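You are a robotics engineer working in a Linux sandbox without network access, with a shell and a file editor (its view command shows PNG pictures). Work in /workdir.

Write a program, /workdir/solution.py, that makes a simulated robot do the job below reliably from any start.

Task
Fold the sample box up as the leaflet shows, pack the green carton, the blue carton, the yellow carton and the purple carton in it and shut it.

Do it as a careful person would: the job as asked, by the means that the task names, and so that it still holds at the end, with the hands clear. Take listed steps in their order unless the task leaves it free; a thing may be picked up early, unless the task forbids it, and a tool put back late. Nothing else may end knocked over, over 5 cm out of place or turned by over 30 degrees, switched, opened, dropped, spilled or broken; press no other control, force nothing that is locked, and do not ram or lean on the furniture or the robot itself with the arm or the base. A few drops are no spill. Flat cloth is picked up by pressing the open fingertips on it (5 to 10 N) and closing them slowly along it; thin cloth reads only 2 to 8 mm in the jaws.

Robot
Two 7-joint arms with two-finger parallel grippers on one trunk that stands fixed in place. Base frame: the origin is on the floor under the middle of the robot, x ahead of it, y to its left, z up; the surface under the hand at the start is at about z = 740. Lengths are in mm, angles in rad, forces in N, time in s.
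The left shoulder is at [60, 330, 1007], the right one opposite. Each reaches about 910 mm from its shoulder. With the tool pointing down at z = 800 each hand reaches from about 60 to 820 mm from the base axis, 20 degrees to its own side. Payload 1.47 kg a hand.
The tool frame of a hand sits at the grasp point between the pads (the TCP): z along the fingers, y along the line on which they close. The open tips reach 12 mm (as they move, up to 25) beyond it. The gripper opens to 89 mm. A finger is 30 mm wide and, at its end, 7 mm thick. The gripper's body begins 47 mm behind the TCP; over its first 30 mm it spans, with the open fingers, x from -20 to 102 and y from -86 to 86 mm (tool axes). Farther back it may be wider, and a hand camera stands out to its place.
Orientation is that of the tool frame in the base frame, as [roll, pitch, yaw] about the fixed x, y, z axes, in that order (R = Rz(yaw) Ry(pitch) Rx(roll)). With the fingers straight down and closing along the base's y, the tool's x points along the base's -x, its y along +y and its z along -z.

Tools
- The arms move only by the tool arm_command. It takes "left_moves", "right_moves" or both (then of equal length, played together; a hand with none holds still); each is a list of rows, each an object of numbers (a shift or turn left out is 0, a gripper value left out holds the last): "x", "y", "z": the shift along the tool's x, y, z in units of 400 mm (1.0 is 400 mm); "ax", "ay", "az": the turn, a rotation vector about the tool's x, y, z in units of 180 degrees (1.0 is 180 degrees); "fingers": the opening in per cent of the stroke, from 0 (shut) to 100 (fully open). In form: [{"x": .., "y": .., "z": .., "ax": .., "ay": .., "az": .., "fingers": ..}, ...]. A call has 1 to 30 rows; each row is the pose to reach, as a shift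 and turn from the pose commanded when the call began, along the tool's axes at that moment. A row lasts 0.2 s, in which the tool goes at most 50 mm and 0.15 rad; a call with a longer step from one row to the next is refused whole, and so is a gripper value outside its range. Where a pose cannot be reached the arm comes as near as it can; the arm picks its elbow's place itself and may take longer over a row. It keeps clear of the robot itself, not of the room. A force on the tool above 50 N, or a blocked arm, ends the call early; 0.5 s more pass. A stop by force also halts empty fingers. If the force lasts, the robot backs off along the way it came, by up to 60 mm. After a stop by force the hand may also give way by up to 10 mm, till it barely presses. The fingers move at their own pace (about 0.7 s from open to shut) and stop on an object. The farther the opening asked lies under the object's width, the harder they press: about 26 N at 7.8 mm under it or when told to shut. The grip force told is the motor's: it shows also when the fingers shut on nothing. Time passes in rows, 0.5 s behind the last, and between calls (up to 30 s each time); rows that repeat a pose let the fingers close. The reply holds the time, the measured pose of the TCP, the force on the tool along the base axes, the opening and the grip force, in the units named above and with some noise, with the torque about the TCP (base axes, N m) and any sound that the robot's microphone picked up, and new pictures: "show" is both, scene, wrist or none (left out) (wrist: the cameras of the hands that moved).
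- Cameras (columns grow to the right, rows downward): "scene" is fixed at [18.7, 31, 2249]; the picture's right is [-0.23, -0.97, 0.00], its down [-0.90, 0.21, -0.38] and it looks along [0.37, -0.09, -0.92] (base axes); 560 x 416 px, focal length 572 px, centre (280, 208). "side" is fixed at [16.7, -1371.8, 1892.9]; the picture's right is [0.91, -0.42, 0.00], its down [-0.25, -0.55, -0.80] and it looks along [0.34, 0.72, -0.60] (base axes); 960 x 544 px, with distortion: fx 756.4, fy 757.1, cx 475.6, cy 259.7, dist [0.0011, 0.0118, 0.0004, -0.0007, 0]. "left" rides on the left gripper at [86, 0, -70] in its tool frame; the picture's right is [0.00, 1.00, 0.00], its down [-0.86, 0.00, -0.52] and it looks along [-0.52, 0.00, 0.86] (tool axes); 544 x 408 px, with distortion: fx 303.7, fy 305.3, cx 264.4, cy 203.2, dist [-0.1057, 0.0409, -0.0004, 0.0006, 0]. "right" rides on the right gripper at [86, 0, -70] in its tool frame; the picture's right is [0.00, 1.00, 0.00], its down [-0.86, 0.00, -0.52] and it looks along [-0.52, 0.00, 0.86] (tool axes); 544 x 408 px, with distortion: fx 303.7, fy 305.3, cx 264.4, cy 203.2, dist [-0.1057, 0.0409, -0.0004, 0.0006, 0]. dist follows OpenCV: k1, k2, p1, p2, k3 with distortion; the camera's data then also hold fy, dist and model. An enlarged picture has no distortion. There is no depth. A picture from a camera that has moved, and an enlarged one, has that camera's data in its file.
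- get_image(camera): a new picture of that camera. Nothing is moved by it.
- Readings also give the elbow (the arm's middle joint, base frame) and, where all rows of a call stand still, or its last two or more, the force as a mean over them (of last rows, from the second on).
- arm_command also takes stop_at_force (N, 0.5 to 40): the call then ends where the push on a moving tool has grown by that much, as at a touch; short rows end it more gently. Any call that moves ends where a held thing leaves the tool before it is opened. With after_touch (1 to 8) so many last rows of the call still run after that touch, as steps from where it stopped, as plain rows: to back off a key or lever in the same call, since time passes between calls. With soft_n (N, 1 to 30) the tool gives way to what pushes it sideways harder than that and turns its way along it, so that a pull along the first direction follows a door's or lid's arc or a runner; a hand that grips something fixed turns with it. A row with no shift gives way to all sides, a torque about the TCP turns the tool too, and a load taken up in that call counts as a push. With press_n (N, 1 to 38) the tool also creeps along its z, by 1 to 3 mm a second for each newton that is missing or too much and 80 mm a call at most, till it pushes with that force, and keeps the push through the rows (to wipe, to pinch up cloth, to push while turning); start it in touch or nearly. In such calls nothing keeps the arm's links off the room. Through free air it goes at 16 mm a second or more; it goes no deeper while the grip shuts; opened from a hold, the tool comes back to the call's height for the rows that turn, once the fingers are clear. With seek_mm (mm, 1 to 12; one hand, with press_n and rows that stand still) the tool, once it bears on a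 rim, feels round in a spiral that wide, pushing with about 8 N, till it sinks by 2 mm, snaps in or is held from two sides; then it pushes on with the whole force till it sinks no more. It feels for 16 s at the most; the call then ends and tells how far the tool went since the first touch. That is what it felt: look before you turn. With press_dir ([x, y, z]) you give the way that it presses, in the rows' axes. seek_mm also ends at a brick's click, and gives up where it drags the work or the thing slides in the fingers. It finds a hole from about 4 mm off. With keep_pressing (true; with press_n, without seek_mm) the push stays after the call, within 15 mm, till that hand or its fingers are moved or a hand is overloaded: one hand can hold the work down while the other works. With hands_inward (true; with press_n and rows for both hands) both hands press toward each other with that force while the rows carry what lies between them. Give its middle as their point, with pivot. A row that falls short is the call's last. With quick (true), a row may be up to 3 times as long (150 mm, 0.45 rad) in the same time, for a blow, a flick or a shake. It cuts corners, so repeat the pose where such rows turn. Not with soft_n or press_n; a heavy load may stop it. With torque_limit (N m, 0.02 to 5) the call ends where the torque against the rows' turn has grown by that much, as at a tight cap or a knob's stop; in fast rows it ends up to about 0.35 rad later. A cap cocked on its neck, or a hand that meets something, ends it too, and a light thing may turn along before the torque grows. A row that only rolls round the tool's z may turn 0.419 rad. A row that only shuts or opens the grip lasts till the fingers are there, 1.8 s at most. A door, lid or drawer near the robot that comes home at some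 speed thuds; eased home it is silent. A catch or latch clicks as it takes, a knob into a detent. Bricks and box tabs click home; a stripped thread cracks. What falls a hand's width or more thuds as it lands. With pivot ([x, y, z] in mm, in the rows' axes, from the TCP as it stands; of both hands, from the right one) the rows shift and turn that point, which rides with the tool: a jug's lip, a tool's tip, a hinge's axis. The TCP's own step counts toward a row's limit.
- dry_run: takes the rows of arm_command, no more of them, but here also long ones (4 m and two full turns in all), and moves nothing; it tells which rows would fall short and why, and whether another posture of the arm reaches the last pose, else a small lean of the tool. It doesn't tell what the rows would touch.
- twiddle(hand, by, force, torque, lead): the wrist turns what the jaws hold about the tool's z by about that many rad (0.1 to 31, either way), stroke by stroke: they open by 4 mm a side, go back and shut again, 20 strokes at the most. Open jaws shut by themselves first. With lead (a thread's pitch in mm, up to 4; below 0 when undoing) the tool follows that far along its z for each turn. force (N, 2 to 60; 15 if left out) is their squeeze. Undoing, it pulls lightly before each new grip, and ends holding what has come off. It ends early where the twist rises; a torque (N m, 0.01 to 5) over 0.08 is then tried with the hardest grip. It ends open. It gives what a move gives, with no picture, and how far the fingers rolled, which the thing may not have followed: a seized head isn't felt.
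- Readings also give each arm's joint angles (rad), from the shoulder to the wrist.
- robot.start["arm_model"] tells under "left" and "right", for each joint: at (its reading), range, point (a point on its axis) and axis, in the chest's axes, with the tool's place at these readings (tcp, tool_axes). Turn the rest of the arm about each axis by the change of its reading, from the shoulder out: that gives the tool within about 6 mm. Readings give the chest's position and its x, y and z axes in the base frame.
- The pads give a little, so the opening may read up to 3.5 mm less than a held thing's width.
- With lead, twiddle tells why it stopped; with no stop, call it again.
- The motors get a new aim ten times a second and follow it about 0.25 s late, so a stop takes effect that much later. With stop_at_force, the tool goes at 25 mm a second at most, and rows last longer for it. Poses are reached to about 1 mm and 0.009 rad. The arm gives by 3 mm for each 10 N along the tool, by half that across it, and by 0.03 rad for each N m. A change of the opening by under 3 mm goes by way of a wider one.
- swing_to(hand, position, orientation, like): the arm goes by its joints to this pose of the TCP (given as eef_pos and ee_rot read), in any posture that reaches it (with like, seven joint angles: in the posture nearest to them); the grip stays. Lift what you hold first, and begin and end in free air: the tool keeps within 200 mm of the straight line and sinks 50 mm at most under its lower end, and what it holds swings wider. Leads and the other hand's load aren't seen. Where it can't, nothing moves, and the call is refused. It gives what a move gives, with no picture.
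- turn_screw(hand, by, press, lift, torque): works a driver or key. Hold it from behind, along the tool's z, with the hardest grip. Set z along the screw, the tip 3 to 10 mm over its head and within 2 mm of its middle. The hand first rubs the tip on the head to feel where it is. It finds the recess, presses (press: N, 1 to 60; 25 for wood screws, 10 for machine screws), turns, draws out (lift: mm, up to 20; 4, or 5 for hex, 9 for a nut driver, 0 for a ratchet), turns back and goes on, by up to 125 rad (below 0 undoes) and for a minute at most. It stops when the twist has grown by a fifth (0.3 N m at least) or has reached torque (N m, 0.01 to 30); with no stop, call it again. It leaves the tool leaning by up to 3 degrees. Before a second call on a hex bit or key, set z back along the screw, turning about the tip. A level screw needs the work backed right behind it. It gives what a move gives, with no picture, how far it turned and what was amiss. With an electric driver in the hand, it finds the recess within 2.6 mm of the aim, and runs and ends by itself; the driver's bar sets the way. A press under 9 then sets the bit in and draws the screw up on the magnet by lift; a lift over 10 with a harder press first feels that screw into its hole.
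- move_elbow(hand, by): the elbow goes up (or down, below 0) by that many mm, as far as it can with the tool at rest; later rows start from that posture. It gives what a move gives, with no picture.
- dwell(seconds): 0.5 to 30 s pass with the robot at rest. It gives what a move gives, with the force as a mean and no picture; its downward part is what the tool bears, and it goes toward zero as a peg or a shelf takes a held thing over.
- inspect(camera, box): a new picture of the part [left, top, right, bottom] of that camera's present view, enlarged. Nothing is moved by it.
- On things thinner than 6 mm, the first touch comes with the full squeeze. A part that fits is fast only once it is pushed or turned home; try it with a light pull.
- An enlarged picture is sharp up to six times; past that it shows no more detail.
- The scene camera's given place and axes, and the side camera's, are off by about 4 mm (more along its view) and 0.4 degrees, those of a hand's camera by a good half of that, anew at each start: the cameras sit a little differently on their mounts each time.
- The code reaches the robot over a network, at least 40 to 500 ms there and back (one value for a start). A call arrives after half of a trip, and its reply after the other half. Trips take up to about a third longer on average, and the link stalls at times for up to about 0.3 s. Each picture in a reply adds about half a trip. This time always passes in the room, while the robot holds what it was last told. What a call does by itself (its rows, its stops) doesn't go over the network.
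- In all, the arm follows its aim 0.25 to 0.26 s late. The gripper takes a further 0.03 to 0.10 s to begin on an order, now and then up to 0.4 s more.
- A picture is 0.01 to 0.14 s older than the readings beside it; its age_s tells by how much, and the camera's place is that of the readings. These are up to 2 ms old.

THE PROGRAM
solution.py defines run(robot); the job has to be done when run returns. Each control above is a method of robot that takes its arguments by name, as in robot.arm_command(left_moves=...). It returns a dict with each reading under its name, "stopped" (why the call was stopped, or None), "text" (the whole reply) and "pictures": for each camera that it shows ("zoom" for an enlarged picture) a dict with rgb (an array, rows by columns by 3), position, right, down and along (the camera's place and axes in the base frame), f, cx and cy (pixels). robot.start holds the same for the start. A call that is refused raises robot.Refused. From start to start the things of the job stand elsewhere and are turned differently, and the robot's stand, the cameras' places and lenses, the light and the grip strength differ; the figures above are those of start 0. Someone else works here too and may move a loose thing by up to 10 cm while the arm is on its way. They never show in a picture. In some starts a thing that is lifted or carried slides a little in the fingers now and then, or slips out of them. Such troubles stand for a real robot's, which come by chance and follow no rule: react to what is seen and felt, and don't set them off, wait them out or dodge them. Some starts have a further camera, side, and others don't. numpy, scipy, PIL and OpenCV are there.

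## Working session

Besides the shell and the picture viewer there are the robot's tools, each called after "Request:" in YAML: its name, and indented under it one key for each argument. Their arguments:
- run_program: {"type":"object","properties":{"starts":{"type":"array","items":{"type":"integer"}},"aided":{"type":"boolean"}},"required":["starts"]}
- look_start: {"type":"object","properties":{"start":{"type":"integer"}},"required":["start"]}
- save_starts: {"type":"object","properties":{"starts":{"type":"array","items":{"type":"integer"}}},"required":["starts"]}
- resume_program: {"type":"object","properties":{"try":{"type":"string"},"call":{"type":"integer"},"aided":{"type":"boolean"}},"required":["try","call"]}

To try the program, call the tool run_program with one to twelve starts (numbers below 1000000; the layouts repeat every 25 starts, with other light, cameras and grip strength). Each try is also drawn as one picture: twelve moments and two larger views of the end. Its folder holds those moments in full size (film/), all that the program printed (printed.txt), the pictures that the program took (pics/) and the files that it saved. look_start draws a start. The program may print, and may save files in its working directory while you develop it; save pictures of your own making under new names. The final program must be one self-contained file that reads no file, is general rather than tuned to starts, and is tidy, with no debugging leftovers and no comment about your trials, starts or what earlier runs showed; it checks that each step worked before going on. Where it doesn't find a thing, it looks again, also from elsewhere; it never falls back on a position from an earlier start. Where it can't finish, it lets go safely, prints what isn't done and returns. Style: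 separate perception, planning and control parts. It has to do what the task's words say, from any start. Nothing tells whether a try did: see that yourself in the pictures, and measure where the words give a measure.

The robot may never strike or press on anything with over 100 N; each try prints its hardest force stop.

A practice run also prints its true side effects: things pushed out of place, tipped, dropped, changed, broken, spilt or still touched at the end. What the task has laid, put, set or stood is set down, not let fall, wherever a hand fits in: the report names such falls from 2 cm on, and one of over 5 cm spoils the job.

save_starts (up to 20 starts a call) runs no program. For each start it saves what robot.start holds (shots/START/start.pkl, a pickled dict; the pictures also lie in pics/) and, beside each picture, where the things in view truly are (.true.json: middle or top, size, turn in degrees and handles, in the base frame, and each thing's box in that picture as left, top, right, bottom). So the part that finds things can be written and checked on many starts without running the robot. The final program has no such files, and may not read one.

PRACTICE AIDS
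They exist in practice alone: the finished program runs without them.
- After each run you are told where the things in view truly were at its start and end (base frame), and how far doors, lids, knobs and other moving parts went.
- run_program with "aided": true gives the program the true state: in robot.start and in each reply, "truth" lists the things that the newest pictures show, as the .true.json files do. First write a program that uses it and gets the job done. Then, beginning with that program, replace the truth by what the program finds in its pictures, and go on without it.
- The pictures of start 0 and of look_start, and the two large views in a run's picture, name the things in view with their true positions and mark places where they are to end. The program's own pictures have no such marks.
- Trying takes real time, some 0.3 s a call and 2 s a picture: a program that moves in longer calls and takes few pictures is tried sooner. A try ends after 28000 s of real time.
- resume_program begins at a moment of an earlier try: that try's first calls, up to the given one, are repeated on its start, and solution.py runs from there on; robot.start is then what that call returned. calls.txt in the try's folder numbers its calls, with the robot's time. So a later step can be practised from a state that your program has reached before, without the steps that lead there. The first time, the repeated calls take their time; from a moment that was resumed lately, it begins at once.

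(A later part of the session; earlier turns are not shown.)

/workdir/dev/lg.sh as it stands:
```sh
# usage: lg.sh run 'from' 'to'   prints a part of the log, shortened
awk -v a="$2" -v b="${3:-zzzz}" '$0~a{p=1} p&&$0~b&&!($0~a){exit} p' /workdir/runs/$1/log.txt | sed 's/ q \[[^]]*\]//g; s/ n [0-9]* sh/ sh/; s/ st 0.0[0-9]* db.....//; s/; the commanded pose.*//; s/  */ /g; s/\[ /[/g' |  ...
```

```bash
cd /workdir; W=190 sh dev/lg.sh 056_start17 'STEP pack purple 0' 'STEP pack purple 3' | grep -v "take_up/travel\|survey/travel" | cut -c1-190 | head -90
```

```text
 284 661 STEP pack purple 0
 285 665 . take_up/retire R tip [305.5 94.9 187.7] F [0.6 -0.5 -0.7] w 88.7 g 0
 287 668 SHOWS purple True ('700 50 0', array([1., 0., 0.]), (750.0, 0))
 287 668 PICK purple left 70.0 ('699 51 0', array([-0.3, 0.8, 0. ]), (750.0, 0))
 288 670 . pick/travel L tip [-82.8 293.9 37.2] F [-1.4 -0.1 0.1] w 88.8 g 0
 289 672 . _pick/pick L tip [-83. 292.9 14.4] F [0.9 0.3 -0.2] w 88.8 g 0
 290 674 . _pick/pick L tip [-83. 292.7 7.9] F [-0.5 0.2 0.4] w 69.9 g 28
 291 675 . _pick/pick L tip [-83.3 292.1 52.3] F [-0.1 -0.3 -0.5] w 69.9 g 28
 292 678 . carry/travel L tip [-210.3 -1.3 51.8] F [-0.4 -0.3 -0.3] w 69.9 g 28
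 293 680 . sight/travel R tip [67.4 27.9 245. ] F [-0.7 -0.3 0. ] w 88.7 g 0
 294 680 SEE UNSURE at 388 -24 -90.3 moved [-14.7 -4.8 2.1] err [57.1 53.8 -44.4] sh 0.02 st 0.548 db 7.47 bw=6/12 lid=16/20 rw=96/100
 295 683 . sight/travel R tip [122.2 -18.4 284.1] F [0.5 0.5 0.2] w 88.7 g 0
 296 683 SEE UNSURE at 400 -27 -80.6 moved [-3. -7.4 11.9] err [61.1 65.4 -34.6] sh 0.03 st 0.353 db 1.62 bw=-23/12 lid=-27/20 rw=96/100
 296 683 SETBACK the box is not where it was
 297 685 . back_off L tip [-210. -1.3 51.7] F [0.2 -1. -1.1] w 69.9 g 28
 298 688 . carry/travel L tip [-84.4 292.6 53.4] F [0.9 -0.2 -1.1] w 69.9 g 27
 299 691 . back_off/put L tip [-81.5 294.1 8. ] F [0.5 0.3 0.4] w 69.9 g 28
 300 692 . back_off/put L tip [-81.5 294. 11.9] F [0.7 0.3 0.5] w 88.1 g 0
 301 694 . back_off/put L tip [-81. 294. 60.7] F [-0.2 -0.7 1. ] w 88.1 g 0
 302 694 . back_off L tip [-81.2 293.7 60.2] F [0.5 -0.8 -0.2] w 88.1 g 0
 303 696 . back_off L tip [-81.3 294. 99.7] F [-0.2 0.3 0.6] w 88.1 g 0
 304 697 . back_off R tip [122.5 -18.7 284. ] F [-0.2 0.4 -0.3] w 88.7 g 0
 305 698 . back_off R tip [122.5 -18.7 284. ] F [-0.1 -0.3 0.3] w 88.7 g 0
 306 700 . back_off/retire L tip [-351.7 68.1 186.8] F [0.1 -0.1 -0.1] w 88.1 g 0 R tip [307.9 95.4 187.7] F [0.1 0.4 0.3] w 88.7 g 0
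 312 706 FIND purple ('700 50 0', array([0.2, -0.1, 0.2]), (750.0, 0))
 312 706 SEE ok at 324 -55 -47.0 moved [19.8 13.4 0.4] err [0.2 0.8 -0.1] sh 0.81 bw=10/? lid=21/20 rw=96/100
 312 706 STEP pack purple 1
 313 710 . align/retire L tip [-170.5 382.2 190.8] F [-0.4 -0.1 -0.7] w 88.1 g 0 R tip [311.4 -68.9 187.7] F [0.1 0.9 0.8] w 88.7 g 0
 314 714 . tow/travel L tip [1.1 -53.6 47.4] F [-0.7 -0. -0.6] w 30.2 g 0
 315 716 . align/tow L tip [-0.9 -55.5 26.7] F [0.8 -0. 0.2] w 30.2 g 0
 316 718 . align/tow L tip [-1. -55.6 26.6] F [-0.8 -0.4 0.3] w 10.3 g 18
 317 720 . align/tow L tip [-6.6 45.8 26.7] F [-0. 0.6 0.5] w 10.3 g 17
 318 722 . align/tow L tip [-6.6 45.8 26.7] F [-0.2 0.5 0. ] w 24.1 g 0
 319 722 . align/tow L tip [-5.6 46.5 52.4] F [0. -0.1 -0.8] w 24.1 g 0
 320 726 . sight/retire L tip [-349. 77. 190.] F [0.6 0.5 0.4] w 88.6 g 0
 321 729 . sight/travel R tip [65.4 23.6 244.9] F [-1. 0.3 0. ] w 88.7 g 0
 322 729 SEE ok at 409 -18 -90.2 moved [0.6 2.3 -0.2] err [-1. 0.3 -0.2] sh 0.87 bw=5/11 lid=26/20 rw=96/100
 323 732 . take_up/retire R tip [315.1 76.9 189.6] F [0.1 0.7 -0.1] w 88.7 g 0
 325 735 SHOWS purple True ('700 50 0', array([0.2, -0.1, 0.2]), (750.0, 0))
 325 735 PICK purple left 70.0 ('700 50 -0', array([-0. , -0.1, -0.3]), (750.0, 0))
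 326 738 . pick/travel L tip [-69.7 289.3 36.1] F [0.2 0. -0.9] w 88.6 g 0
 327 739 . _pick/pick L tip [-67.1 291. 14.9] F [-0.3 -0.1 -0.7] w 88.6 g 0
 328 741 . _pick/pick L tip [-67.1 290.9 8.2] F [-0.5 -0.4 1. ] w 70.0 g 28
 329 742 . _pick/pick L tip [-66.1 291.1 52.4] F [0.4 -0.3 -1.4] w 70.0 g 27
 330 745 . carry/travel L tip [-207.2 1.3 53.3] F [-0.2 -0.5 -2.2] w 70.0 g 27
 331 748 . sight/travel R tip [67. 21.8 249.8] F [0.3 0.7 -0.1] w 88.7 g 0
 332 748 SEE UNSURE at 403 -22 -81.3 moved [-6.4 -4.6 8.9] err [62.6 63.1 -37.8] sh 0.02 st 0.559 db 2.36 bw=5/12 lid=26/20
 333 750 . sight/travel R tip [120.1 -24.1 281.2] F [0.6 -0.3 -0.1] w 88.7 g 0
 334 750 SEE UNSURE at 385 -32 -89.6 moved [-24.2 -14.7 0.6] err [61.9 38.9 -46.2] sh 0.01 st 0.531 db 2.92 bw=0/12 lid=20/20
 334 750 SETBACK the box is not where it was
 335 752 . back_off L tip [-207.1 1.6 53.2] F [-0.6 0.1 -0.3] w 70.0 g 27
 336 755 . carry/travel L tip [-70.1 290.4 50.8] F [-0.1 0.4 0.4] w 59.7 g 0
 337 756 . back_off L tip [-70.1 290.3 53.4] F [-0.1 -0.1 0.5] w 71.4 g 0
 338 758 . back_off L tip [-69.8 288.8 96. ] F [-0.3 -0.7 -0.2] w 71.4 g 0
 339 758 . back_off R tip [119.9 -24. 281.3] F [-0.1 -0.2 -0.4] w 88.7 g 0
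 340 759 . back_off R tip [119.9 -24. 281.3] F [-0.9 0.3 0.4] w 88.7 g 0
 341 763 . back_off/retire L tip [-348.7 72.6 188.5] F [0.6 0.2 0. ] w 88.3 g 0 R tip [311.5 76.6 189.2] F [0.3 0.2 -0.4] w 88.7 g 0
 347 769 FIND purple ('667 65 180', array([0.3, 0.1, 0.1]), (750.0, 0))
 347 769 SEE ok at 328 -52 -43.6 moved [16. 15.9 1.6] err [-0.3 -0.1 0.3] sh 0.75 bw=10/? lid=22/20
 347 769 STEP pack purple 2
 348 774 . take_up/retire R tip [305.8 -95.6 189.9] F [0.3 -0.1 -0.3] w 88.7 g 0
 350 777 SHOWS purple True ('667 65 180', array([0.3, 0.1, 0.1]), (750.0, 0))
 350 777 PICK purple left 70.0 ('667 65 180', array([0.1, 0.3, -0.1]), (750.0, 0))
 351 779 . pick/travel L tip [164.3 318.2 37.7] F [0.4 -0.6 -0.2] w 88.3 g 0
 352 781 . _pick/pick L tip [164.6 320.1 12.8] F [0.6 -0.2 -0.4] w 88.3 g 0
 353 783 . _pick/pick L tip [164.6 319.9 6.9] F [-0.8 0.7 -0.2] w 69.8 g 27
 354 784 . _pick/pick L tip [165.5 320.7 50.2] F [-0.5 -0.3 -1.2] w 69.8 g 28
 355 786 . carry/travel L tip [185.6 345.3 50.3] F [0.3 -0. -0.2] w 69.8 g 28
 356 789 . park/put L tip [186.4 345.8 6.8] F [-0.8 0.1 0.4] w 69.8 g 28
 357 790 . park/put L tip [186.5 345.8 13.2] F [-0.1 0.3 -1. ] w 88.6 g 0
 358 791 . park/put L tip [185.4 346. 63.3] F [0.4 0.1 0.4] w 88.6 g 0
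 359 795 . sight/retire L tip [-149.2 386.5 190.2] F [-0.1 -0.1 0. ] w 88.6 g 0
 360 797 . sight/travel R tip [44.9 -2.7 246.7] F [-0.7 0.3 -0.4] w 88.7 g 0
 361 797 SEE ok at 328 -52 -43.4 moved [-0.3 -0.4 0.2] err [-0.3 -0.5 0.4] sh 0.79 bw=10/12 lid=18/20
 362 800 . align/retire R tip [306. -93.8 190. ] F [-0.1 0.7 0. ] w 88.7 g 0
 363 804 . tow/travel L tip [-0.9 -57. 47. ] F [-1.2 -0.2 -0.6] w 30.0 g 0
 364 805 . align/tow L tip [0.7 -54.8 26.3] F [-0.1 -0.6 0.5] w 30.0 g 0
 365 807 . align/tow L tip [0.8 -54.8 26.3] F [0.2 -1.1 -0.7] w 10.0 g 14
 366 810 . align/tow L tip [-2.1 43.6 26.1] F [-0.1 0.1 0.3] w 10.0 g 13
 367 811 . align/tow L tip [-2. 43.7 27. ] F [0.1 -0.1 0.7] w 23.9 g 0
 368 812 . align/tow L tip [-1.9 43.9 51.9] F [0.2 -0.5 0.2] w 23.9 g 0
 369 816 . sight/retire L tip [-351.2 78.6 188.1] F [0.6 1.4 -0.2] w 88.6 g 0
 370 817 . sight/retire L tip [-351.1 78.6 187.9] F [-0.9 0.2 0.4] w 88.6 g 0
 371 819 . retire/swing swing_to L tip [-350.1 76.9 188.6] F [0.7 0.2 0.5] w 88.6 g 0
 372 822 . sight/travel R tip [66.5 25.5 248.7] F [-0.3 -0.5 0.1] w 88.7 g 0
 373 822 SEE ok at 413 -18 -90.1 moved [4. 2.4 -0.1] err [-0.5 0.7 -0.1] sh 0.86 bw=6/12 lid=25/20
 374 825 . take_up/retire R tip [311.8 73. 187.4] F [-0.1 -0.1 0.5] w 88.7 g 0
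 376 828 SHOWS purple True ('700 70 180', array([0., 0., 0.]), (750.0, 0))
 376 828 PICK purple left 70.0 ('700 69 180', array([0.5, -0.7, -0.4]), (750.0, 0))
 377 830 . pick/travel L tip [-87.8 287.6 38.2] F [-0.9 -0.3 0. ] w 88.6 g 0
```

```bash
cd /workdir && W=200 sh dev/lg.sh 056_start44 'STEP fold_ears right 0' 'XXX' | cut -c1-200 | head -80
```

```text
 93 242 STEP fold_ears right 0
 94 245 . retire/release R tip [33.9 -1. 15.3] F [-0. 0.6 0.4] w 0.0 g 23
 95 248 . hold_floor/retire R tip [305.8 -1.8 188.5] F [0.5 -0.5 -0.5] w 88.8 g 0
 96 251 . hold/travel L tip [-35.3 20.9 13. ] F [-0.4 0.2 -1. ] w 0.0 g 20
 97 254 . hold_floor/hold L tip [-34.7 19.3 3.4] F [-0.5 -1.3 14.2] w 0.0 g 21
 98 255 . hold/bear L tip [-34.7 19.4 3.2] F [-1.3 -1.8 22.8] w 0.0 g 20
 99 259 . sight/travel (l F [-1.1 -2.5 22.3]) R tip [67.7 3.5 242.9] F [0.3 0.7 1.4] w 88.8 g 0
 100 259 SEE ok at 487 -23 269.7 moved [-0.1 0.8 -0.2] err [1. -0.4 0. ] sh 0.97 
 101 263 . fold_ear/travel (l F [-0.2 -2.9 23.8]) R tip [163.2 36.8 9. ] F [0. -0.6 -0.4] w 31.8 g 0
 102 268 . fold_ears/fold_ear (l F [-1.3 -2.4 23.7]) R tip [91.7 26.3 8.8] F [-0.2 -0.3 0.3] w 31.8 g 0
 103 270 . fold_ears/fold_ear (l F [-0.8 -2.8 22.6]) R tip [102.4 26.8 9.8] F [-0.4 -0.1 0. ] w 10.5 g 0
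 104 272 . fold_ears/fold_ear (l F [-0.8 -2.6 22.8]) R tip [92.7 27.1 9.3] F [-0.6 -0.8 0.4] w 31.8 g 0
 105 274 . fold_ears/fold_ear (l F [-0.9 -3.4 23.7]) R tip [92.5 26.6 59.8] F [0.3 0.5 -0.4] w 31.8 g 0
 106 276 . fold_ear/travel (l F [-0.4 -1.1 2.2]) R tip [163.3 -37.1 21.1] F [0.5 -0.3 1.8] w 31.8 g 0
 106 276 ! stopped in row 8 (right hand): the force on the tool passed its limit at 50 N (the readings are from after the stop)
 106 276 SETBACK stopped in row 8 (right hand): the force on the tool passed its limit at 50 N (the readings are from after the stop)
 107 278 . back_off/release L tip [-33.6 19.9 13.2] F [0.3 -0.8 -0.7] w 0.0 g 21 (r F [0.2 -0.1 3.3])
 108 279 . back_off L tip [-33.6 20.3 12.6] F [-0.1 0.5 0.3] w 11.8 g 0
 109 281 . back_off L tip [-33.5 19.9 89.6] F [-0.3 -0.6 -0.4] w 11.8 g 0
 110 283 . back_off R tip [163.8 -38. 22.1] F [-0.3 -0.2 0.2] w 43.8 g 0
 111 285 . back_off R tip [163.2 -37.7 90.9] F [-0.3 -0. -0.3] w 43.8 g 0
 112 288 . back_off/retire L tip [-351.7 -3.6 190.5] F [0.3 -0.3 0.4] w 88.9 g 0 R tip [307.3 -1. 189.4] F [0.9 0. 0.3] w 88.6 g 0
 112 288 STEP fold_ears right 1
 113 292 . hold/travel L tip [-33.8 20.8 12.8] F [0.4 -0.2 -0.2] w 0.0 g 23
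 114 294 . hold_floor/hold L tip [-36. 20.2 3.5] F [-2.4 -1.9 16.8] w 0.0 g 23
 115 296 . hold/bear L tip [-35.9 20.2 3.3] F [-2.2 -1.2 21.4] w 0.0 g 23
 116 299 . sight/travel (l F [-1.7 -1.7 21.2]) R tip [66.7 0.7 243.5] F [0.4 0.5 0.1] w 88.6 g 0
 117 299 SEE ok at 488 -26 270.5 moved [0.7 -3.2 0.8] err [3.4 -0.3 0.9] sh 0.57 rbe=-40/91
 118 304 . fold_ear/travel (l F [-1.5 -1.1 20.9]) R tip [162.3 38.5 9.1] F [-0.2 -0.3 -0.4] w 32.0 g 0
 119 309 . fold_ears/fold_ear (l F [-1.5 -1.4 21.3]) R tip [93.3 26.2 9.9] F [-0.3 0.1 -0.2] w 32.2 g 0
 120 311 . fold_ears/fold_ear (l F [0.2 -0.6 2.4]) R tip [103. 27.2 9.4] F [-1.3 0.1 -0.4] w 11.7 g 2
 120 311 ! stopped in row 7 (right hand): the held thing left the tool
 121 313 . fold_ears/fold_ear L tip [-38.1 20.8 3.1] F [-2. -2.1 23.7] w 0.0 g 23
 122 314 . fold_ears/fold_ear (l F [-1.3 -2. 24.4]) R tip [102.8 25.6 9. ] F [-0.1 0.5 0. ] w 11.3 g 0
 123 315 . fold_ears/fold_ear (l F [-2.2 -1.9 23.1]) R tip [92.2 25.7 10.4] F [-0. -0.4 0.1] w 32.2 g 0
 124 317 . fold_ears/fold_ear (l F [-1.6 -2. 23.4]) R tip [92.5 24.2 60.1] F [0.6 -0.2 -0.1] w 32.2 g 0
 125 320 . fold_ear/travel (l F [-2.8 -2.1 23.2]) R tip [162.8 -36. 15.7] F [-0.7 0.7 10.4] w 34.0 g 1
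 126 325 . fold_ears/fold_ear (l F [-5.6 8.3 19.4]) R tip [94.3 -33.6 11.4] F [7.6 -20.6 27.2] w 34.7 g 5
 127 327 . fold_ears/fold_ear (l F [-5.1 6. 21.7]) R tip [94. -27.6 54.1] F [-0.2 -0.7 0.5] w 32.3 g 0
 128 329 . sight/travel (l F [-4.3 6.3 21.4]) R tip [67.7 2.4 239.3] F [0.4 0.3 0.6] w 89.0 g 0
 129 329 SEE ok at 507 -23 281.1 moved [19.2 2.9 10.5] err [6.1 -1.6 -1.7] sh 0.52 rs=89/82 rbe=91/100
 129 329 NOT DONE fold_ears right
 129 329 STEP fold_ears right 2
 130 332 . retire/release L tip [-34.7 6.1 14.1] F [0.5 0.4 0.1] w 0.0 g 23
 131 336 . align/retire L tip [-351.3 46. 187.4] F [-0.1 0.1 -0.4] w 88.5 g 0 R tip [294. -82.9 189.4] F [-0.1 1.4 -0.1] w 89.0 g 0
 132 339 . slide/travel L tip [-99.6 9.7 9.5] F [0.3 0. 0.6] w 39.9 g 0 R tip [98.3 5.8 9.4] F [-0.6 0.2 -0.5] w 40.2 g 0
 133 342 . align/slide L tip [-86.8 11.5 2.5] F [-8.6 -0.7 7. ] w 42.0 g 5 R tip [87.1 11.5 2.6] F [9.6 -1.1 5.4] w 41.9 g 5
 134 344 . align/slide L tip [-90.5 7. 2.5] F [-7.4 2.7 4.3] w 41.8 g 4 R tip [80. -26. 2.5] F [8.2 -1.5 4.4] w 41.9 g 5
 135 345 . align/slide L tip [-101.7 7. 2.2] F [0.9 -1. 1.5] w 40.0 g 0 R tip [89.5 -29. 3. ] F [0.6 -0.7 1.1] w 40.5 g 0
 136 348 . sight/retire L tip [-350.4 -1.1 187.1] F [0.5 0.1 -0.4] w 88.8 g 0
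 137 351 . sight/travel R tip [64.6 4. 242.1] F [-0.5 -0.2 0.3] w 88.8 g 0
 138 351 SEE ok at 479 -21 271.7 moved [-5.2 -1.4 1.7] err [1.4 -0.6 -0.1] sh 0.82 rbe=91/100 rfe=30/51
 139 354 . align/retire R tip [308.9 -2.7 188.4] F [-0.6 -0.5 -0.9] w 88.8 g 0
 140 357 . slide/travel L tip [-100.6 8.9 9.5] F [0.3 -0.3 -0.4] w 40.4 g 0 R tip [101.2 9.1 11.3] F [-0.7 -0.1 -0.4] w 39.7 g 0
 141 360 . align/slide L tip [-86.3 11.2 2.5] F [-8.3 -3.1 5.6] w 42.1 g 6 R tip [86.6 11.4 2.6] F [10.8 -1.2 4.5] w 41.6 g 6
 142 361 . align/slide L tip [-88. 17.4 2.7] F [-8.2 -2.5 4.9] w 42.1 g 5 R tip [85. 13. 2.7] F [8.7 -2.6 3.4] w 41.6 g 4
 143 363 . align/slide L tip [-97.9 17.9 3.9] F [1.2 -0.4 0.4] w 40.3 g 0 R tip [95. 11.7 2.8] F [-0.4 -0.4 -0.9] w 39.8 g 0
 144 366 . sight/retire L tip [-348. 2.6 189.1] F [-0.1 -0. 0.1] w 89.2 g 0
 145 368 . sight/travel R tip [63.8 2.6 243.6] F [-0.6 0.6 -0.5] w 88.9 g 0
 146 368 SEE ok at 483 -20 269.8 moved [-1.3 0.2 -0.2] err [0.8 -0.7 -0.2] sh 0.81 rbe=91/100 rfe=30/51
 147 372 . hold_floor/retire R tip [309.3 4.1 188.9] F [0.3 0.1 0.1] w 88.9 g 0
 148 375 . hold/travel L tip [-34.8 21.2 13.4] F [-0. 0.3 -0.4] w 0.0 g 23
 149 378 . hold_floor/hold L tip [-35. 20.1 3.4] F [-0.3 -1.9 16. ] w 0.0 g 23
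 150 379 . hold/bear L tip [-34.9 20.2 3.2] F [-0.8 -0.6 22. ] w 0.0 g 23
 151 383 . sight/travel (l F [-0.6 -1.8 20.7]) R tip [64.5 2.9 242.7] F [-0. 0.5 0.2] w 88.9 g 0
 152 383 SEE ok at 484 -20 269.7 moved [0.3 -0.1 -0.1] err [1. -0.3 -0.3] sh 0.93 rbe=91/100
 153 387 . fold_ear/travel (l F [0.2 -0.8 21. ]) R tip [162.7 -32.5 20.5] F [-0.9 -3. 19.1] w 33.3 g 4
 153 387 SETBACK a hand did not get where it was sent
 154 389 . back_off/release L tip [-34.7 19.6 15.8] F [0.8 0.1 -0.3] w 0.0 g 23 (r F [-0.6 -2.8 20.2])
 155 390 . back_off L tip [-34.6 19.4 15.2] F [-0.3 0.8 -0.6] w 11.8 g 0 (r F [-1.5 -3.1 19.3])
 156 392 . back_off L tip [-35.3 18.8 92. ] F [1.1 0.4 -0.4] w 11.8 g 0 (r F [-0.4 -3.3 19.8])
 157 394 . back_off R tip [163.1 -32.4 22.2] F [0.4 -0.2 -0.6] w 45.5 g 0
 158 397 . back_off R tip [165.2 -36.3 91.8] F [0.3 0.5 -0.1] w 45.5 g 0
 159 400 . back_off/retire L tip [-348.7 0.3 189. ] F [-1.3 -0.5 -0.1] w 88.5 g 0 R tip [311.1 5.8 189.4] F [0.6 -0.1 -0.6] w 88.9 g 0
 159 400 STEP fold_ears right 3
 160 404 . hold/travel L tip [-35.1 20.7 14.2] F [-0.5 -0.5 -0.4] w 0.0 g 23
 161 407 . hold_floor/hold L tip [-35.9 19.6 3.5] F [-2. -0.6 15.3] w 0.0 g 23
 162 408 . hold/bear L tip [-35.9 19.7 3.2] F [-2.4 -4.3 23.5] w 0.0 g 23
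 163 412 . sight/travel (l F [-2.3 -2.5 23.1]) R tip [69.1 4.5 243.9] F [-1.7 -0.3 0.9] w 88.9 g 0
 164 412 SEE ok at 484 -20 269.8 moved [0.1 0.2 0. ] err [0.7 -0.3 -0.2] sh 0.94 rbe=91/100
```

```bash
cd /workdir && W=200 sh dev/lg.sh 056_start43 'STEP fold_side right 0' 'STEP fold_side left' | cut -c1-200 | head -40; echo; W=200 sh dev/lg.sh 056_start14 'STEP fold_front  0' 'STEP fold_back' | cut -c1-200 | head -50
```

```text
 63 140 STEP fold_side right 0
 64 145 . hold_floor/retire R tip [309.2 37.8 189.6] F [0.8 0. 0.2] w 88.9 g 0
 65 148 . hold/travel L tip [-33.5 0.2 11.2] F [-0.4 0.4 0.2] w 0.0 g 17
 66 151 . hold_floor/hold L tip [-34.5 0.1 3.5] F [-0.6 -0.3 13.1] w 0.0 g 18
 67 152 . hold/bear L tip [-34.5 0.1 3.3] F [-0.8 -1.3 23.3] w 0.0 g 17
 68 155 . sight/travel (l F [0.4 -1.5 22.9]) R tip [63. 14.2 245.8] F [0.4 0.4 -0.9] w 88.9 g 0
 69 155 SEE ok at 449 -20 269.8 moved [0. -0.3 -0. ] err [0.1 -2.2 0.2] sh 0.72 
 70 158 . pry/travel (l F [-1.4 -0.9 23. ]) R tip [129.8 -1.7 10.4] F [-0.8 -0. 0.7] w 44.8 g 0
 71 161 . pry/push_edge (l F [-0.7 0.6 2.7]) R tip [115.1 0.3 2.8] F [0.9 -0.3 0. ] w 45.3 g 0
 71 161 ! stopped in row 11 (left hand): the force on the tool passed its limit at 50 N (the readings are from after the stop)
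 71 161 SETBACK stopped in row 11 (left hand): the force on the tool passed its limit at 50 N (the readings are from after the stop)
 72 162 . back_off/release L tip [-34.6 -1.6 13.7] F [0.6 0.3 0.1] w 0.1 g 0
 73 164 . back_off L tip [-34.3 -1.4 13.1] F [-0. 0.1 0.7] w 11.9 g 0
 74 166 . back_off L tip [-35.5 0.4 89.7] F [0.5 -0.3 -0.7] w 11.9 g 0
 75 167 . back_off R tip [115.6 0.4 4.7] F [-0.3 0.5 -1.5] w 57.3 g 0
 76 169 . back_off R tip [115.8 -0.5 92.5] F [-0.3 0.7 -0.2] w 57.3 g 0
 77 172 . back_off/retire L tip [-350.6 37.2 187.1] F [-0.2 -0.3 0.4] w 89.0 g 0 R tip [310.7 38.4 187.8] F [-0.4 -0.2 -0.6] w 88.9 g 0
 77 172 STEP fold_side right 1
 78 176 . hold/travel L tip [-36.3 -1.8 13.6] F [-0.9 -0.7 0.2] w 0.0 g 15
 79 178 . hold_floor/hold L tip [-33.1 1.8 3.4] F [-0.5 -2.1 17.3] w 0.0 g 16
 80 180 . hold/bear L tip [-33.2 1.8 3.2] F [-0.8 -3.4 25.2] w 0.0 g 16
 81 182 . sight/travel (l F [-1.9 -3.3 25.4]) R tip [65.9 13.4 247.9] F [-0.1 0.2 0.4] w 88.9 g 0
 82 182 SEE ok at 451 -17 269.7 moved [1.9 2.7 -0.1] err [-0.2 -2.2 0.2] sh 0.78 
 83 186 . pry/travel (l F [-2.2 -3.1 24.6]) R tip [127.5 -1.3 8.3] F [-0.4 1. 0.5] w 44.5 g 0
 84 189 . pry/push_edge (l F [-2.3 -3.4 24.3]) R tip [116.1 0.7 3. ] F [13.2 -0.4 5.4] w 48.6 g 8
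 85 194 . fold_up/pry (l F [-3.5 -2.1 24.3]) R tip [114.1 0.6 29.2] F [0. -0.1 0.2] w 45.3 g 0
 86 200 . fold_up/fold_over (l F [-3.8 -1.5 24.9]) R tip [60.6 2.7 16.4] F [10.7 -6.8 19.1] w 49.2 g 8
 87 207 . fold_over/wait dwell (l F [-2.7 -3. 23.3]) (r F [5.1 -3.6 12.5])
 88 209 . fold_up/fold_over (l F [-3.2 -2.6 24.2]) R tip [114.2 -0.5 73.8] F [0.5 -0.3 -0.6] w 45.5 g 0
 89 212 . sight/travel (l F [-4. -1.7 25. ]) R tip [68.3 13.9 245. ] F [-0. 0.1 0.2] w 88.9 g 0
 90 212 SEE ok at 451 -16 269.8 moved [0.6 1.3 0.1] err [-0.1 -2.2 -0. ] sh 0.88 rs=95/94 rbe=-41/? rfe=-42/?

 135 307 STEP fold_front 0
 136 309 . fold_front/bear L tip [-34.5 19.7 3.1] F [-4.6 -3.7 41.8] w 0.0 g 23
 137 314 . raise_front/travel (l F [-4. -3.6 41.2]) R tip [44. -115. 20.3] F [-0.7 0.3 0.2] w 56.0 g 0
 138 316 . fold_front/raise_front (l F [-4.2 -3. 39.8]) R tip [43.9 -106.5 -0.4] F [1.5 -4.8 1.2] w 57.0 g 3
 139 323 . fold_front/raise_front (l F [-2.7 -0.5 39.4]) R tip [44. 2.9 39.5] F [1. -3. 4.9] w 57.0 g 2
 140 324 . fold_front/raise_front (l F [-2.7 -0.5 39.3]) R tip [44. 2.9 39.5] F [0.5 -2.4 5.2] w 57.0 g 2
 141 326 . fold_front/raise_front (l F [-2.6 -1.9 39.5]) R tip [44.4 -62.6 100.1] F [0.7 0.2 -0.5] w 55.8 g 0
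 142 330 . sight/travel (l F [-1.8 -1.9 40. ]) R tip [64.8 32. 248.2] F [0.8 1.1 0. ] w 88.9 g 0
 143 330 SEE ok at 374 -19 -90.2 moved [1.7 -0.3 0.5] err [-0.5 -0.4 -0.2] sh 0.76 fw=49/50 wt=41/40 rfe=91/95
 144 334 . roll_front/travel (l F [-1.6 -1.1 39.5]) R tip [52.1 -120.9 50.2] F [-0.2 -1. -0.2] w 50.1 g 0
 145 341 . fold_front/roll_front (l F [-2.7 -2.4 39. ]) R tip [48.3 -49.4 12.4] F [0.6 4.2 5.5] w 38.8 g 1
 146 342 . fold_front/roll_front (l F [-1. -0.9 37.7]) R tip [48.3 -52.3 15.4] F [1.4 -1.5 8.1] w 23.2 g 28
 147 343 . fold_front/roll_front (l F [-2. -1.4 38.6]) R tip [48.5 -57.6 16.6] F [0.2 -5.9 5.4] w 13.9 g 28
 148 345 . fold_front/roll_front (l F [-2.5 -1.2 39.4]) R tip [48.6 -55.3 14. ] F [8.5 -7.1 26. ] w 9.9 g 27
 149 346 . fold_front/roll_front (l F [-1.6 -0.3 38.6]) R tip [48. -55.1 12.8] F [8.1 -9.2 38.1] w 9.9 g 28
 149 346 ! heard: click, click
 150 348 . fold_front/roll_front (l F [-2.5 -0.9 40.9]) R tip [48.3 -55.5 13. ] F [-0.3 -0.4 -0.8] w 22.3 g 0
 151 350 . fold_front/roll_front (l F [-1.4 -0.9 38.9]) R tip [50.7 -56.1 70.5] F [-0.2 0.8 -0.4] w 22.3 g 0
 152 351 . seat_front/travel (l F [-1.7 -1.9 39.9]) R tip [49.7 -53.5 45.8] F [1.4 -0.7 0.3] w 0.0 g 23
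 153 353 . fold_front/seat_front (l F [-1.6 -0.8 39.4]) R tip [50.2 -52.1 38. ] F [7.7 -3.9 17.3] w 0.0 g 22
 154 355 . fold_front/seat_front (l F [-3. -0.6 39.4]) R tip [48.7 -50.7 37. ] F [14.3 -6.6 33.3] w 0.0 g 23
 155 356 . fold_front/seat_front (l F [-0.6 0.7 3.4]) R tip [47.6 -49.1 37.5] F [1.6 -1.1 4.5] w 0.0 g 23
 155 356 ! stopped in row 2 (right hand): the force on the tool passed its limit at 60 N (the readings are from after the stop)
 155 356 SETBACK stopped in row 2 (right hand): the force on the tool passed its limit at 60 N (the readings are from after the stop)
 156 357 . back_off/release L tip [-35.7 17.2 13.6] F [0.1 0.5 0. ] w 0.0 g 22 (r F [0.9 -1.6 5.3])
 157 358 . back_off L tip [-35.6 17.2 13.4] F [-0.1 0.3 -0.8] w 12.0 g 0 (r F [0.9 -1.3 5.7])
 158 360 . back_off L tip [-36.1 17. 88.4] F [-0.5 -0.5 0.7] w 12.0 g 0 (r F [0.8 -0.6 4.6])
 159 362 . back_off R tip [46.4 -48.3 38. ] F [-0.2 0.3 2.7] w 11.6 g 0
 160 363 . back_off R tip [48. -50.7 88.5] F [-0.1 -0.4 0.1] w 12.1 g 0
 161 367 . back_off/retire L tip [-347.7 110.3 187.8] F [0.4 -0.5 -0.2] w 88.8 g 0 R tip [313.3 111.7 187.5] F [0.8 0.5 0.4] w 88.8 g 0
 162 368 . back_off/retire L tip [-347.6 110.1 187.9] F [-0.7 -0.5 -0.4] w 88.8 g 0
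 163 370 . retire/swing swing_to L tip [-349.6 111.2 188.8] F [-0.7 0.6 0.1] w 88.8 g 0
 164 371 . back_off/retire R tip [313.1 111.5 187.5] F [0.2 0.6 -0.1] w 88.8 g 0
 165 373 . retire/swing swing_to R tip [310.9 113.6 188.9] F [0.1 0.2 -0.3] w 88.8 g 0
 165 373 STEP fold_front 1
 166 377 . hold/travel L tip [-34.1 19.9 13.3] F [0.3 -0.7 -0.2] w 0.2 g 20
 167 379 . hold_floor/hold L tip [-35.9 19.7 3.3] F [-1.9 -4.3 20.2] w 0.2 g 20
 168 380 . hold/bear L tip [-35.9 19.8 3.2] F [-1.6 -3.7 25.1] w 0.2 g 20
 169 383 . sight/travel (l F [-2.1 -3.9 23.7]) R tip [64.5 32.9 249.1] F [-0.4 0.2 0. ] w 88.8 g 0
 170 383 SEE ok at 371 -18 -90.7 moved [-2.3 1.4 -0.5] err [-1.2 0.4 -0.6] sh 0.68 fw=49/89 wt=41/93 iw=2/86
 171 385 . fold_front/bear L tip [-34.6 21.9 3.1] F [-4.8 -4.9 40.1] w 0.2 g 20
 172 389 . roll_front/travel (l F [-4.2 -5.8 39. ]) R tip [51.4 -123.5 49.4] F [0.5 0.3 0.6] w 50.1 g 0
 173 396 . fold_front/roll_front (l F [-4.5 -4.9 38.8]) R tip [50.3 -53.3 9.4] F [-0.1 -0.1 1.1] w 38.5 g 0
 174 397 . fold_front/roll_front (l F [-3.2 -4.9 38.1]) R tip [50.2 -57.9 12. ] F [2. -5.7 2.3] w 14.8 g 28
 175 398 . fold_front/roll_front (l F [-4.3 -3.7 38. ]) R tip [50. -55.3 11.4] F [6.7 -5.6 16.7] w 9.6 g 28
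 176 400 . fold_front/roll_front (l F [-2.6 -3.9 37.4]) R tip [49.9 -55.1 11.2] F [12.4 -9.1 34.1] w 9.6 g 28
 177 401 . fold_front/roll_front (l F [-3.7 -4.1 37.1]) R tip [49.3 -55. 9.2] F [11.8 -8.9 36.9] w 9.6 g 27
 178 403 . fold_front/roll_front (l F [-3.3 -3.1 37.8]) R tip [49.4 -55.4 9.3] F [-0.9 -0.2 -0.4] w 21.6 g 0
 179 404 . fold_front/roll_front (l F [-4.3 -3.6 38.4]) R tip [49.3 -55.8 68.8] F [-0.4 -0.2 0. ] w 21.6 g 0
 180 406 . seat_front/travel (l F [-4.3 -3.6 37.9]) R tip [49.7 -52.5 44.8] F [-0.3 -0.1 -0.4] w 0.0 g 22
```

```bash
cd /workdir && W=200 sh dev/lg.sh 056_start30 'STEP lay_out  0' 'STEP fold_side right' | cut -c1-200 | grep -B14 -A12 SETBACK; echo; W=200 sh dev/lg.sh 056_start13 'STEP lay_out  0' 'STEP fold_side right' | cut -c1-200 | grep -B12 -A16 SETBACK | grep -v back_off; grep -h "seat_front" runs/056_start*/log.txt | grep -v travel | sed 's/.*R tip//' | cut -c1-50 | paste - - - - | cut -c1-190
```

```text
 25 56 . _pick/pick R tip [-293.9 108.1 5.3] F [-0.1 -0.1 0. ] w 70.0 g 28
 26 58 . _pick/pick R tip [-294.7 106.9 50. ] F [0.6 0.1 -1.9] w 70.0 g 28
 27 59 . carry/travel R tip [-305. 102.1 50.1] F [-0.3 -0.1 -1.3] w 70.0 g 28
 28 62 . park/put R tip [-305.5 105.1 8. ] F [-0.1 0.4 -0.6] w 70.0 g 27
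 29 64 . park/put R tip [-305.4 105.1 14.4] F [-0.2 -1.1 -0.1] w 88.4 g 0
 30 66 . park/put R tip [-307.8 104.7 63.7] F [-0.4 -0.1 0.9] w 88.4 g 0
 31 69 . sight/retire R tip [-242.3 359.2 191.7] F [0.4 0.2 -0.4] w 88.4 g 0
 32 71 . sight/travel L tip [82.4 49.8 244.9] F [0.6 1.3 -1.1] w 88.6 g 0
 33 71 SEE ok at 641 71 124.9 moved [-0.2 0.1 0.1] err [0.5 -1.6 0.2] sh 0.99 
 34 74 . align/retire L tip [302.7 -21.9 186.3] F [0.5 -0.6 0.7] w 88.6 g 0
 35 78 . slide/travel L tip [59.2 -129.8 7.8] F [0. -1. -0.8] w 39.6 g 0 R tip [60.4 222.5 13.7] F [0.4 0.6 0.9] w 39.8 g 0
 36 81 . align/slide L tip [59.3 -113.9 3.8] F [0.6 -8. -0.1] w 41.0 g 4 R tip [56.6 209.3 2. ] F [-0.4 13.4 12. ] w 42.3 g 7
 37 84 . align/slide L tip [89.7 -6.9 4.1] F [0. -1.2 -0.6] w 39.6 g 1 R tip [-25.7 297.7 2.6] F [-0.6 1.8 0.5] w 39.6 g 2
 37 84 ! stopped in row 12 (right hand): the force on the tool passed its limit at 50 N (the readings are from after the stop)
 37 84 SETBACK stopped in row 12 (right hand): the force on the tool passed its limit at 50 N (the readings are from after the stop)
 38 86 . back_off L tip [89.6 -6.2 6. ] F [0.1 0.2 -0.1] w 52.0 g 0
 39 88 . back_off L tip [89.8 -7.4 92.1] F [0.6 -0.3 -0.3] w 52.0 g 0
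 40 90 . back_off R tip [-25.5 297.1 4.1] F [-1.2 0.2 -0.6] w 51.2 g 0
 41 92 . back_off R tip [-24.6 297.4 92.4] F [0.4 -0.4 0.1] w 51.2 g 0
 42 95 . back_off/retire L tip [303.3 -22. 189.3] F [-0.2 0.3 0.2] w 88.8 g 0 R tip [-241.1 356.5 186.5] F [0.6 0.1 -0.2] w 88.6 g 0
 43 97 . survey/travel L tip [212.7 125.8 411.1] F [-0.2 -0.3 -0.3] w 88.8 g 0 R tip [-70.8 321.5 412.4] F [0.7 -1.1 -0.3] w 88.6 g 0
 46 101 . survey/travel L tip [136.1 26.1 399.8] F [0.1 0.5 -0.8] w 88.8 g 0 R tip [-138.9 222.3 396.7] F [0.3 0.5 -0.3] w 88.6 g 0
 48 101 FIND green ('775 259 48', array([1.3, 2.8, -1. ]), (750.0, 0))
 48 101 FIND blue ('490 242 89', array([0.9, 2.7, -0.9]), (750.0, 0))
 48 101 FIND yellow ('616 -331 87', array([1.1, 0.4, 0.7]), (750.0, 0))
 48 101 FIND purple ('730 -241 2', array([1.6, -0.9, 1.1]), (750.0, 0))
 48 101 SEE ok at 580 21 145.0 moved [-0.2 1. -0.8] err [-0.8 -2.1 0.1] sh 0.86 

 31 72 . sight/travel L tip [61.9 -2.5 243.5] F [-0.8 1.2 0.2] w 89.0 g 0
 32 72 SEE ok at 553 138 167.9 moved [-0.5 -0.9 -0. ] err [1.2 0.2 0.1] sh 1.00 
 33 76 . align/retire L tip [105.5 -174.5 188.4] F [0.1 0.5 0. ] w 89.0 g 0
 34 79 . slide/travel L tip [-0.3 -125.9 8.2] F [0.5 0.4 0.2] w 40.5 g 0 R tip [0.8 221.8 10.1] F [0.5 0.1 0.6] w 39.3 g 0
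 35 82 . align/slide L tip [0.2 -112.9 2.8] F [0.5 -7.4 0.2] w 41.3 g 3 R tip [-1.2 207.6 2.6] F [1.1 8.3 6.8] w 41.4 g 6
 36 88 . align/slide L tip [212.5 114.8 5.5] F [0.7 -1.2 2.5] w 40.5 g 1 R tip [-75.7 235. 3.4] F [0.9 0.5 0.1] w 39.5 g 0
 37 89 . align/slide L tip [227.5 108.7 5.5] F [-0.2 0.5 1.4] w 40.0 g 0 R tip [-89.6 243. 3.5] F [0.5 -0.4 0.6] w 39.5 g 0
 38 92 . sight/retire R tip [233.2 253.6 187.9] F [-0.7 -1.2 -0.1] w 88.9 g 0
 39 96 . sight/travel L tip [-43.1 -10.9 248. ] F [0.1 0.7 0.1] w 88.7 g 0
 40 96 SEE UNSURE at 410 30 226.0 moved [-0.3 23.1 -9. ] err [-3.5 9.7 30.2] sh 0.06 
 41 99 . sight/travel L tip [-58.1 -80. 282.6] F [0.3 0.5 0.6] w 88.7 g 0
 42 99 SEE UNSURE at 408 39 231.5 moved [-2.8 31.6 -3.5] err [-7.1 -1.5 35.6] sh 0.14 
 42 99 SETBACK the box is not where it was
 48 110 . survey/travel L tip [-136.2 -84.2 416.3] F [-0.8 0.8 -0.8] w 88.7 g 0 R tip [140.9 107.4 417.3] F [0.3 -0.5 0. ] w 88.9 g 0
 51 114 . survey/travel L tip [-208.2 10.9 395.6] F [-0.5 -0.3 0.4] w 88.7 g 0 R tip [71.4 209. 394.2] F [0.2 0.4 0.4] w 88.9 g 0
 53 114 FIND purple ('349 -261 88', array([-0.6, -0.5, -1.6]), (750.0, 0))
 53 114 FIND blue ('393 303 39', array([-1. , -1.9, -0.5]), (750.0, 0))
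 53 114 FIND yellow ('470 -261 90', array([0.6, -0.6, -0.1]), (750.0, 0))
 53 114 FIND green ('494 354 73', array([-0.6, -0.2, -0.5]), (750.0, 0))
 53 114 SEE ok at 425 52 195.6 moved [0.8 -0.2 -0.4] err [0.2 -0.9 -0.2] sh 0.75 
 53 114 STEP lay_out 1
 54 121 . align/retire L tip [-134.7 -250.4 189.3] F [0.7 0. 0.7] w 88.7 g 0 R tip [40.6 382.7 187.6] F [0.6 0.3 0.2] w 88.9 g 0
 55 124 . slide/travel L tip [0.1 -126.3 9.6] F [-0.4 0.2 0.4] w 40.1 g 0 R tip [-0.5 218.7 11.2] F [-0.4 0.6 -0.3] w 39.7 g 0
 56 127 . align/slide L tip [-0.2 -110.8 2.6] F [0.9 -8.6 5.8] w 42.0 g 5 R tip [-1. 209.7 2.4] F [-0.4 8.7 5.7] w 41.6 g 5
 [ 49.  -52.5  38.3] F [ 3.6 -1.8 11.7] w 0.1 g 22	 [ 48.9 -52.2  37.6] F [ 6.8 -4.5 21.1] w 0.1 g 22	 [ 49. -52.  37.] F [10.6 -8.5 31. ] w 0.1 g 22 q 	 [ 49.  -54.8  49.8] F [-0.8  0.1  0.
 [ 50.2 -52.1  38. ] F [ 7.7 -3.9 17.3] w 0.0 g 22	 [ 48.7 -50.7  37. ] F [14.3 -6.6 33.3] w 0.0 g 23	 [ 47.6 -49.1  37.5] F [ 1.6 -1.1  4.5] w 0.0 g 23	 [ 49.8 -54.   37.6] F [ 2.9 -1.9 10.
 [ 49.7 -52.9  37.4] F [ 9.6 -5.  23.3] w 0.0 g 22	 [ 49.7 -52.7  37.1] F [16.6 -7.7 38.2] w 0.0 g 22	 [ 49.4 -54.4  49.9] F [-0.7 -0.9  0.3] w 0.0 g 23	 [ 50.4 -52.2  38.4] F [ 2.5 -3.   7.
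 [ 50.2 -51.3  37.8] F [ 5.7 -7.1 18.5] w 0.1 g 22	 [ 50.2 -51.1  37.4] F [ 6.  -7.1 22.5] w 0.1 g 22	 [ 50.1 -52.5  50.3] F [-0.1  1.  -0.8] w 0.1 g 23	 [ 49.9 -52.7  38.5] F [ 3.  -2.2 11.
 [ 49.7 -52.4  37.7] F [ 6.3 -3.8 21.2] w 0.1 g 22	 [ 49.9 -52.1  37.1] F [ 8.2 -6.  28.4] w 0.1 g 22	 [ 50.3 -53.5  50.6] F [ 0.2  0.3 -0.8] w 0.1 g 20	 [ 49.2 -52.9  38.8] F [ 0.1 -2.2  9.
 [ 49.2 -52.5  37.7] F [ 3.1 -4.3 18.5] w 0.0 g 20	 [ 49.1 -52.2  37.3] F [ 4.7 -7.4 25.8] w 0.0 g 20	 [ 50.6 -52.7  50.4] F [ 0.1 -0.7  0.4] w 0.0 g 21	 [ 49.7 -52.3  38.4] F [ 2.7 -2.9  9.
 [ 49.7 -51.8  37.7] F [ 5.3 -6.1 19.7] w 0.2 g 22	 [ 49.6 -51.6  37.2] F [ 8.2 -8.1 25.1] w 0.2 g 22	 [ 49.6 -52.7  50.3] F [-0.3 -0.2 -0.9] w 0.2 g 20	 [ 49.6 -53.1  38.5] F [ 2.1 -2.6 10.
 [ 49.7 -52.8  37.8] F [ 4.  -4.  20.2] w 0.0 g 22	 [ 49.7 -52.3  37.3] F [ 7.6 -9.2 30.7] w 0.0 g 22	 [ 50.5 -54.6  49.3] F [-0.7 -0.1  0.6] w 0.0 g 20	 [ 49.8 -54.1  38.8] F [0.4 1.5 5.7] 
 [ 50.1 -52.9  38.3] F [ 3.7 -4.5 15.2] w 0.0 g 22	 [ 50.  -52.7  38. ] F [ 3.7 -5.  19.6] w 0.0 g 22	 [ 51.6 -53.   51.6] F [0.4 0.5 0. ] w 0.0 g 23 q 	 [ 49.4 -52.9  38.4] F [ 4.5 -3.2 12.
 [ 49.3 -52.5  37.4] F [ 8.  -6.1 25.2] w 0.0 g 22	 [ 49.1 -52.2  36.9] F [ 13.8 -10.4  38.2] w 0.0 g	 [ 49.3 -54.1  49.3] F [-0.5  0.7  0.5] w 0.0 g 20	 [ 49.4 -53.3  38.5] F [ 3.4 -3.5 10.
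 [ 49.4 -52.9  37.8] F [ 5.3 -5.7 20.8] w 0.1 g 16	 [ 49.3 -52.6  37.5] F [ 6.9 -8.  26.8] w 0.1 g 16	 [ 49.4 -53.5  49.1] F [ 0.2 -0.2  0.3] w 0.1 g 18	 [ 49.7 -53.5  38.4] F [ 2.6 -2.1  8.
 [ 49.8 -52.4  38.1] F [ 4.4 -4.2 15.8] w 0.0 g 22	 [ 49.8 -52.2  37.6] F [ 5.5 -5.6 21.7] w 0.0 g 22	 [ 49.4 -53.3  50. ] F [-0.4  0.5 -0.1] w 0.0 g 22	
```

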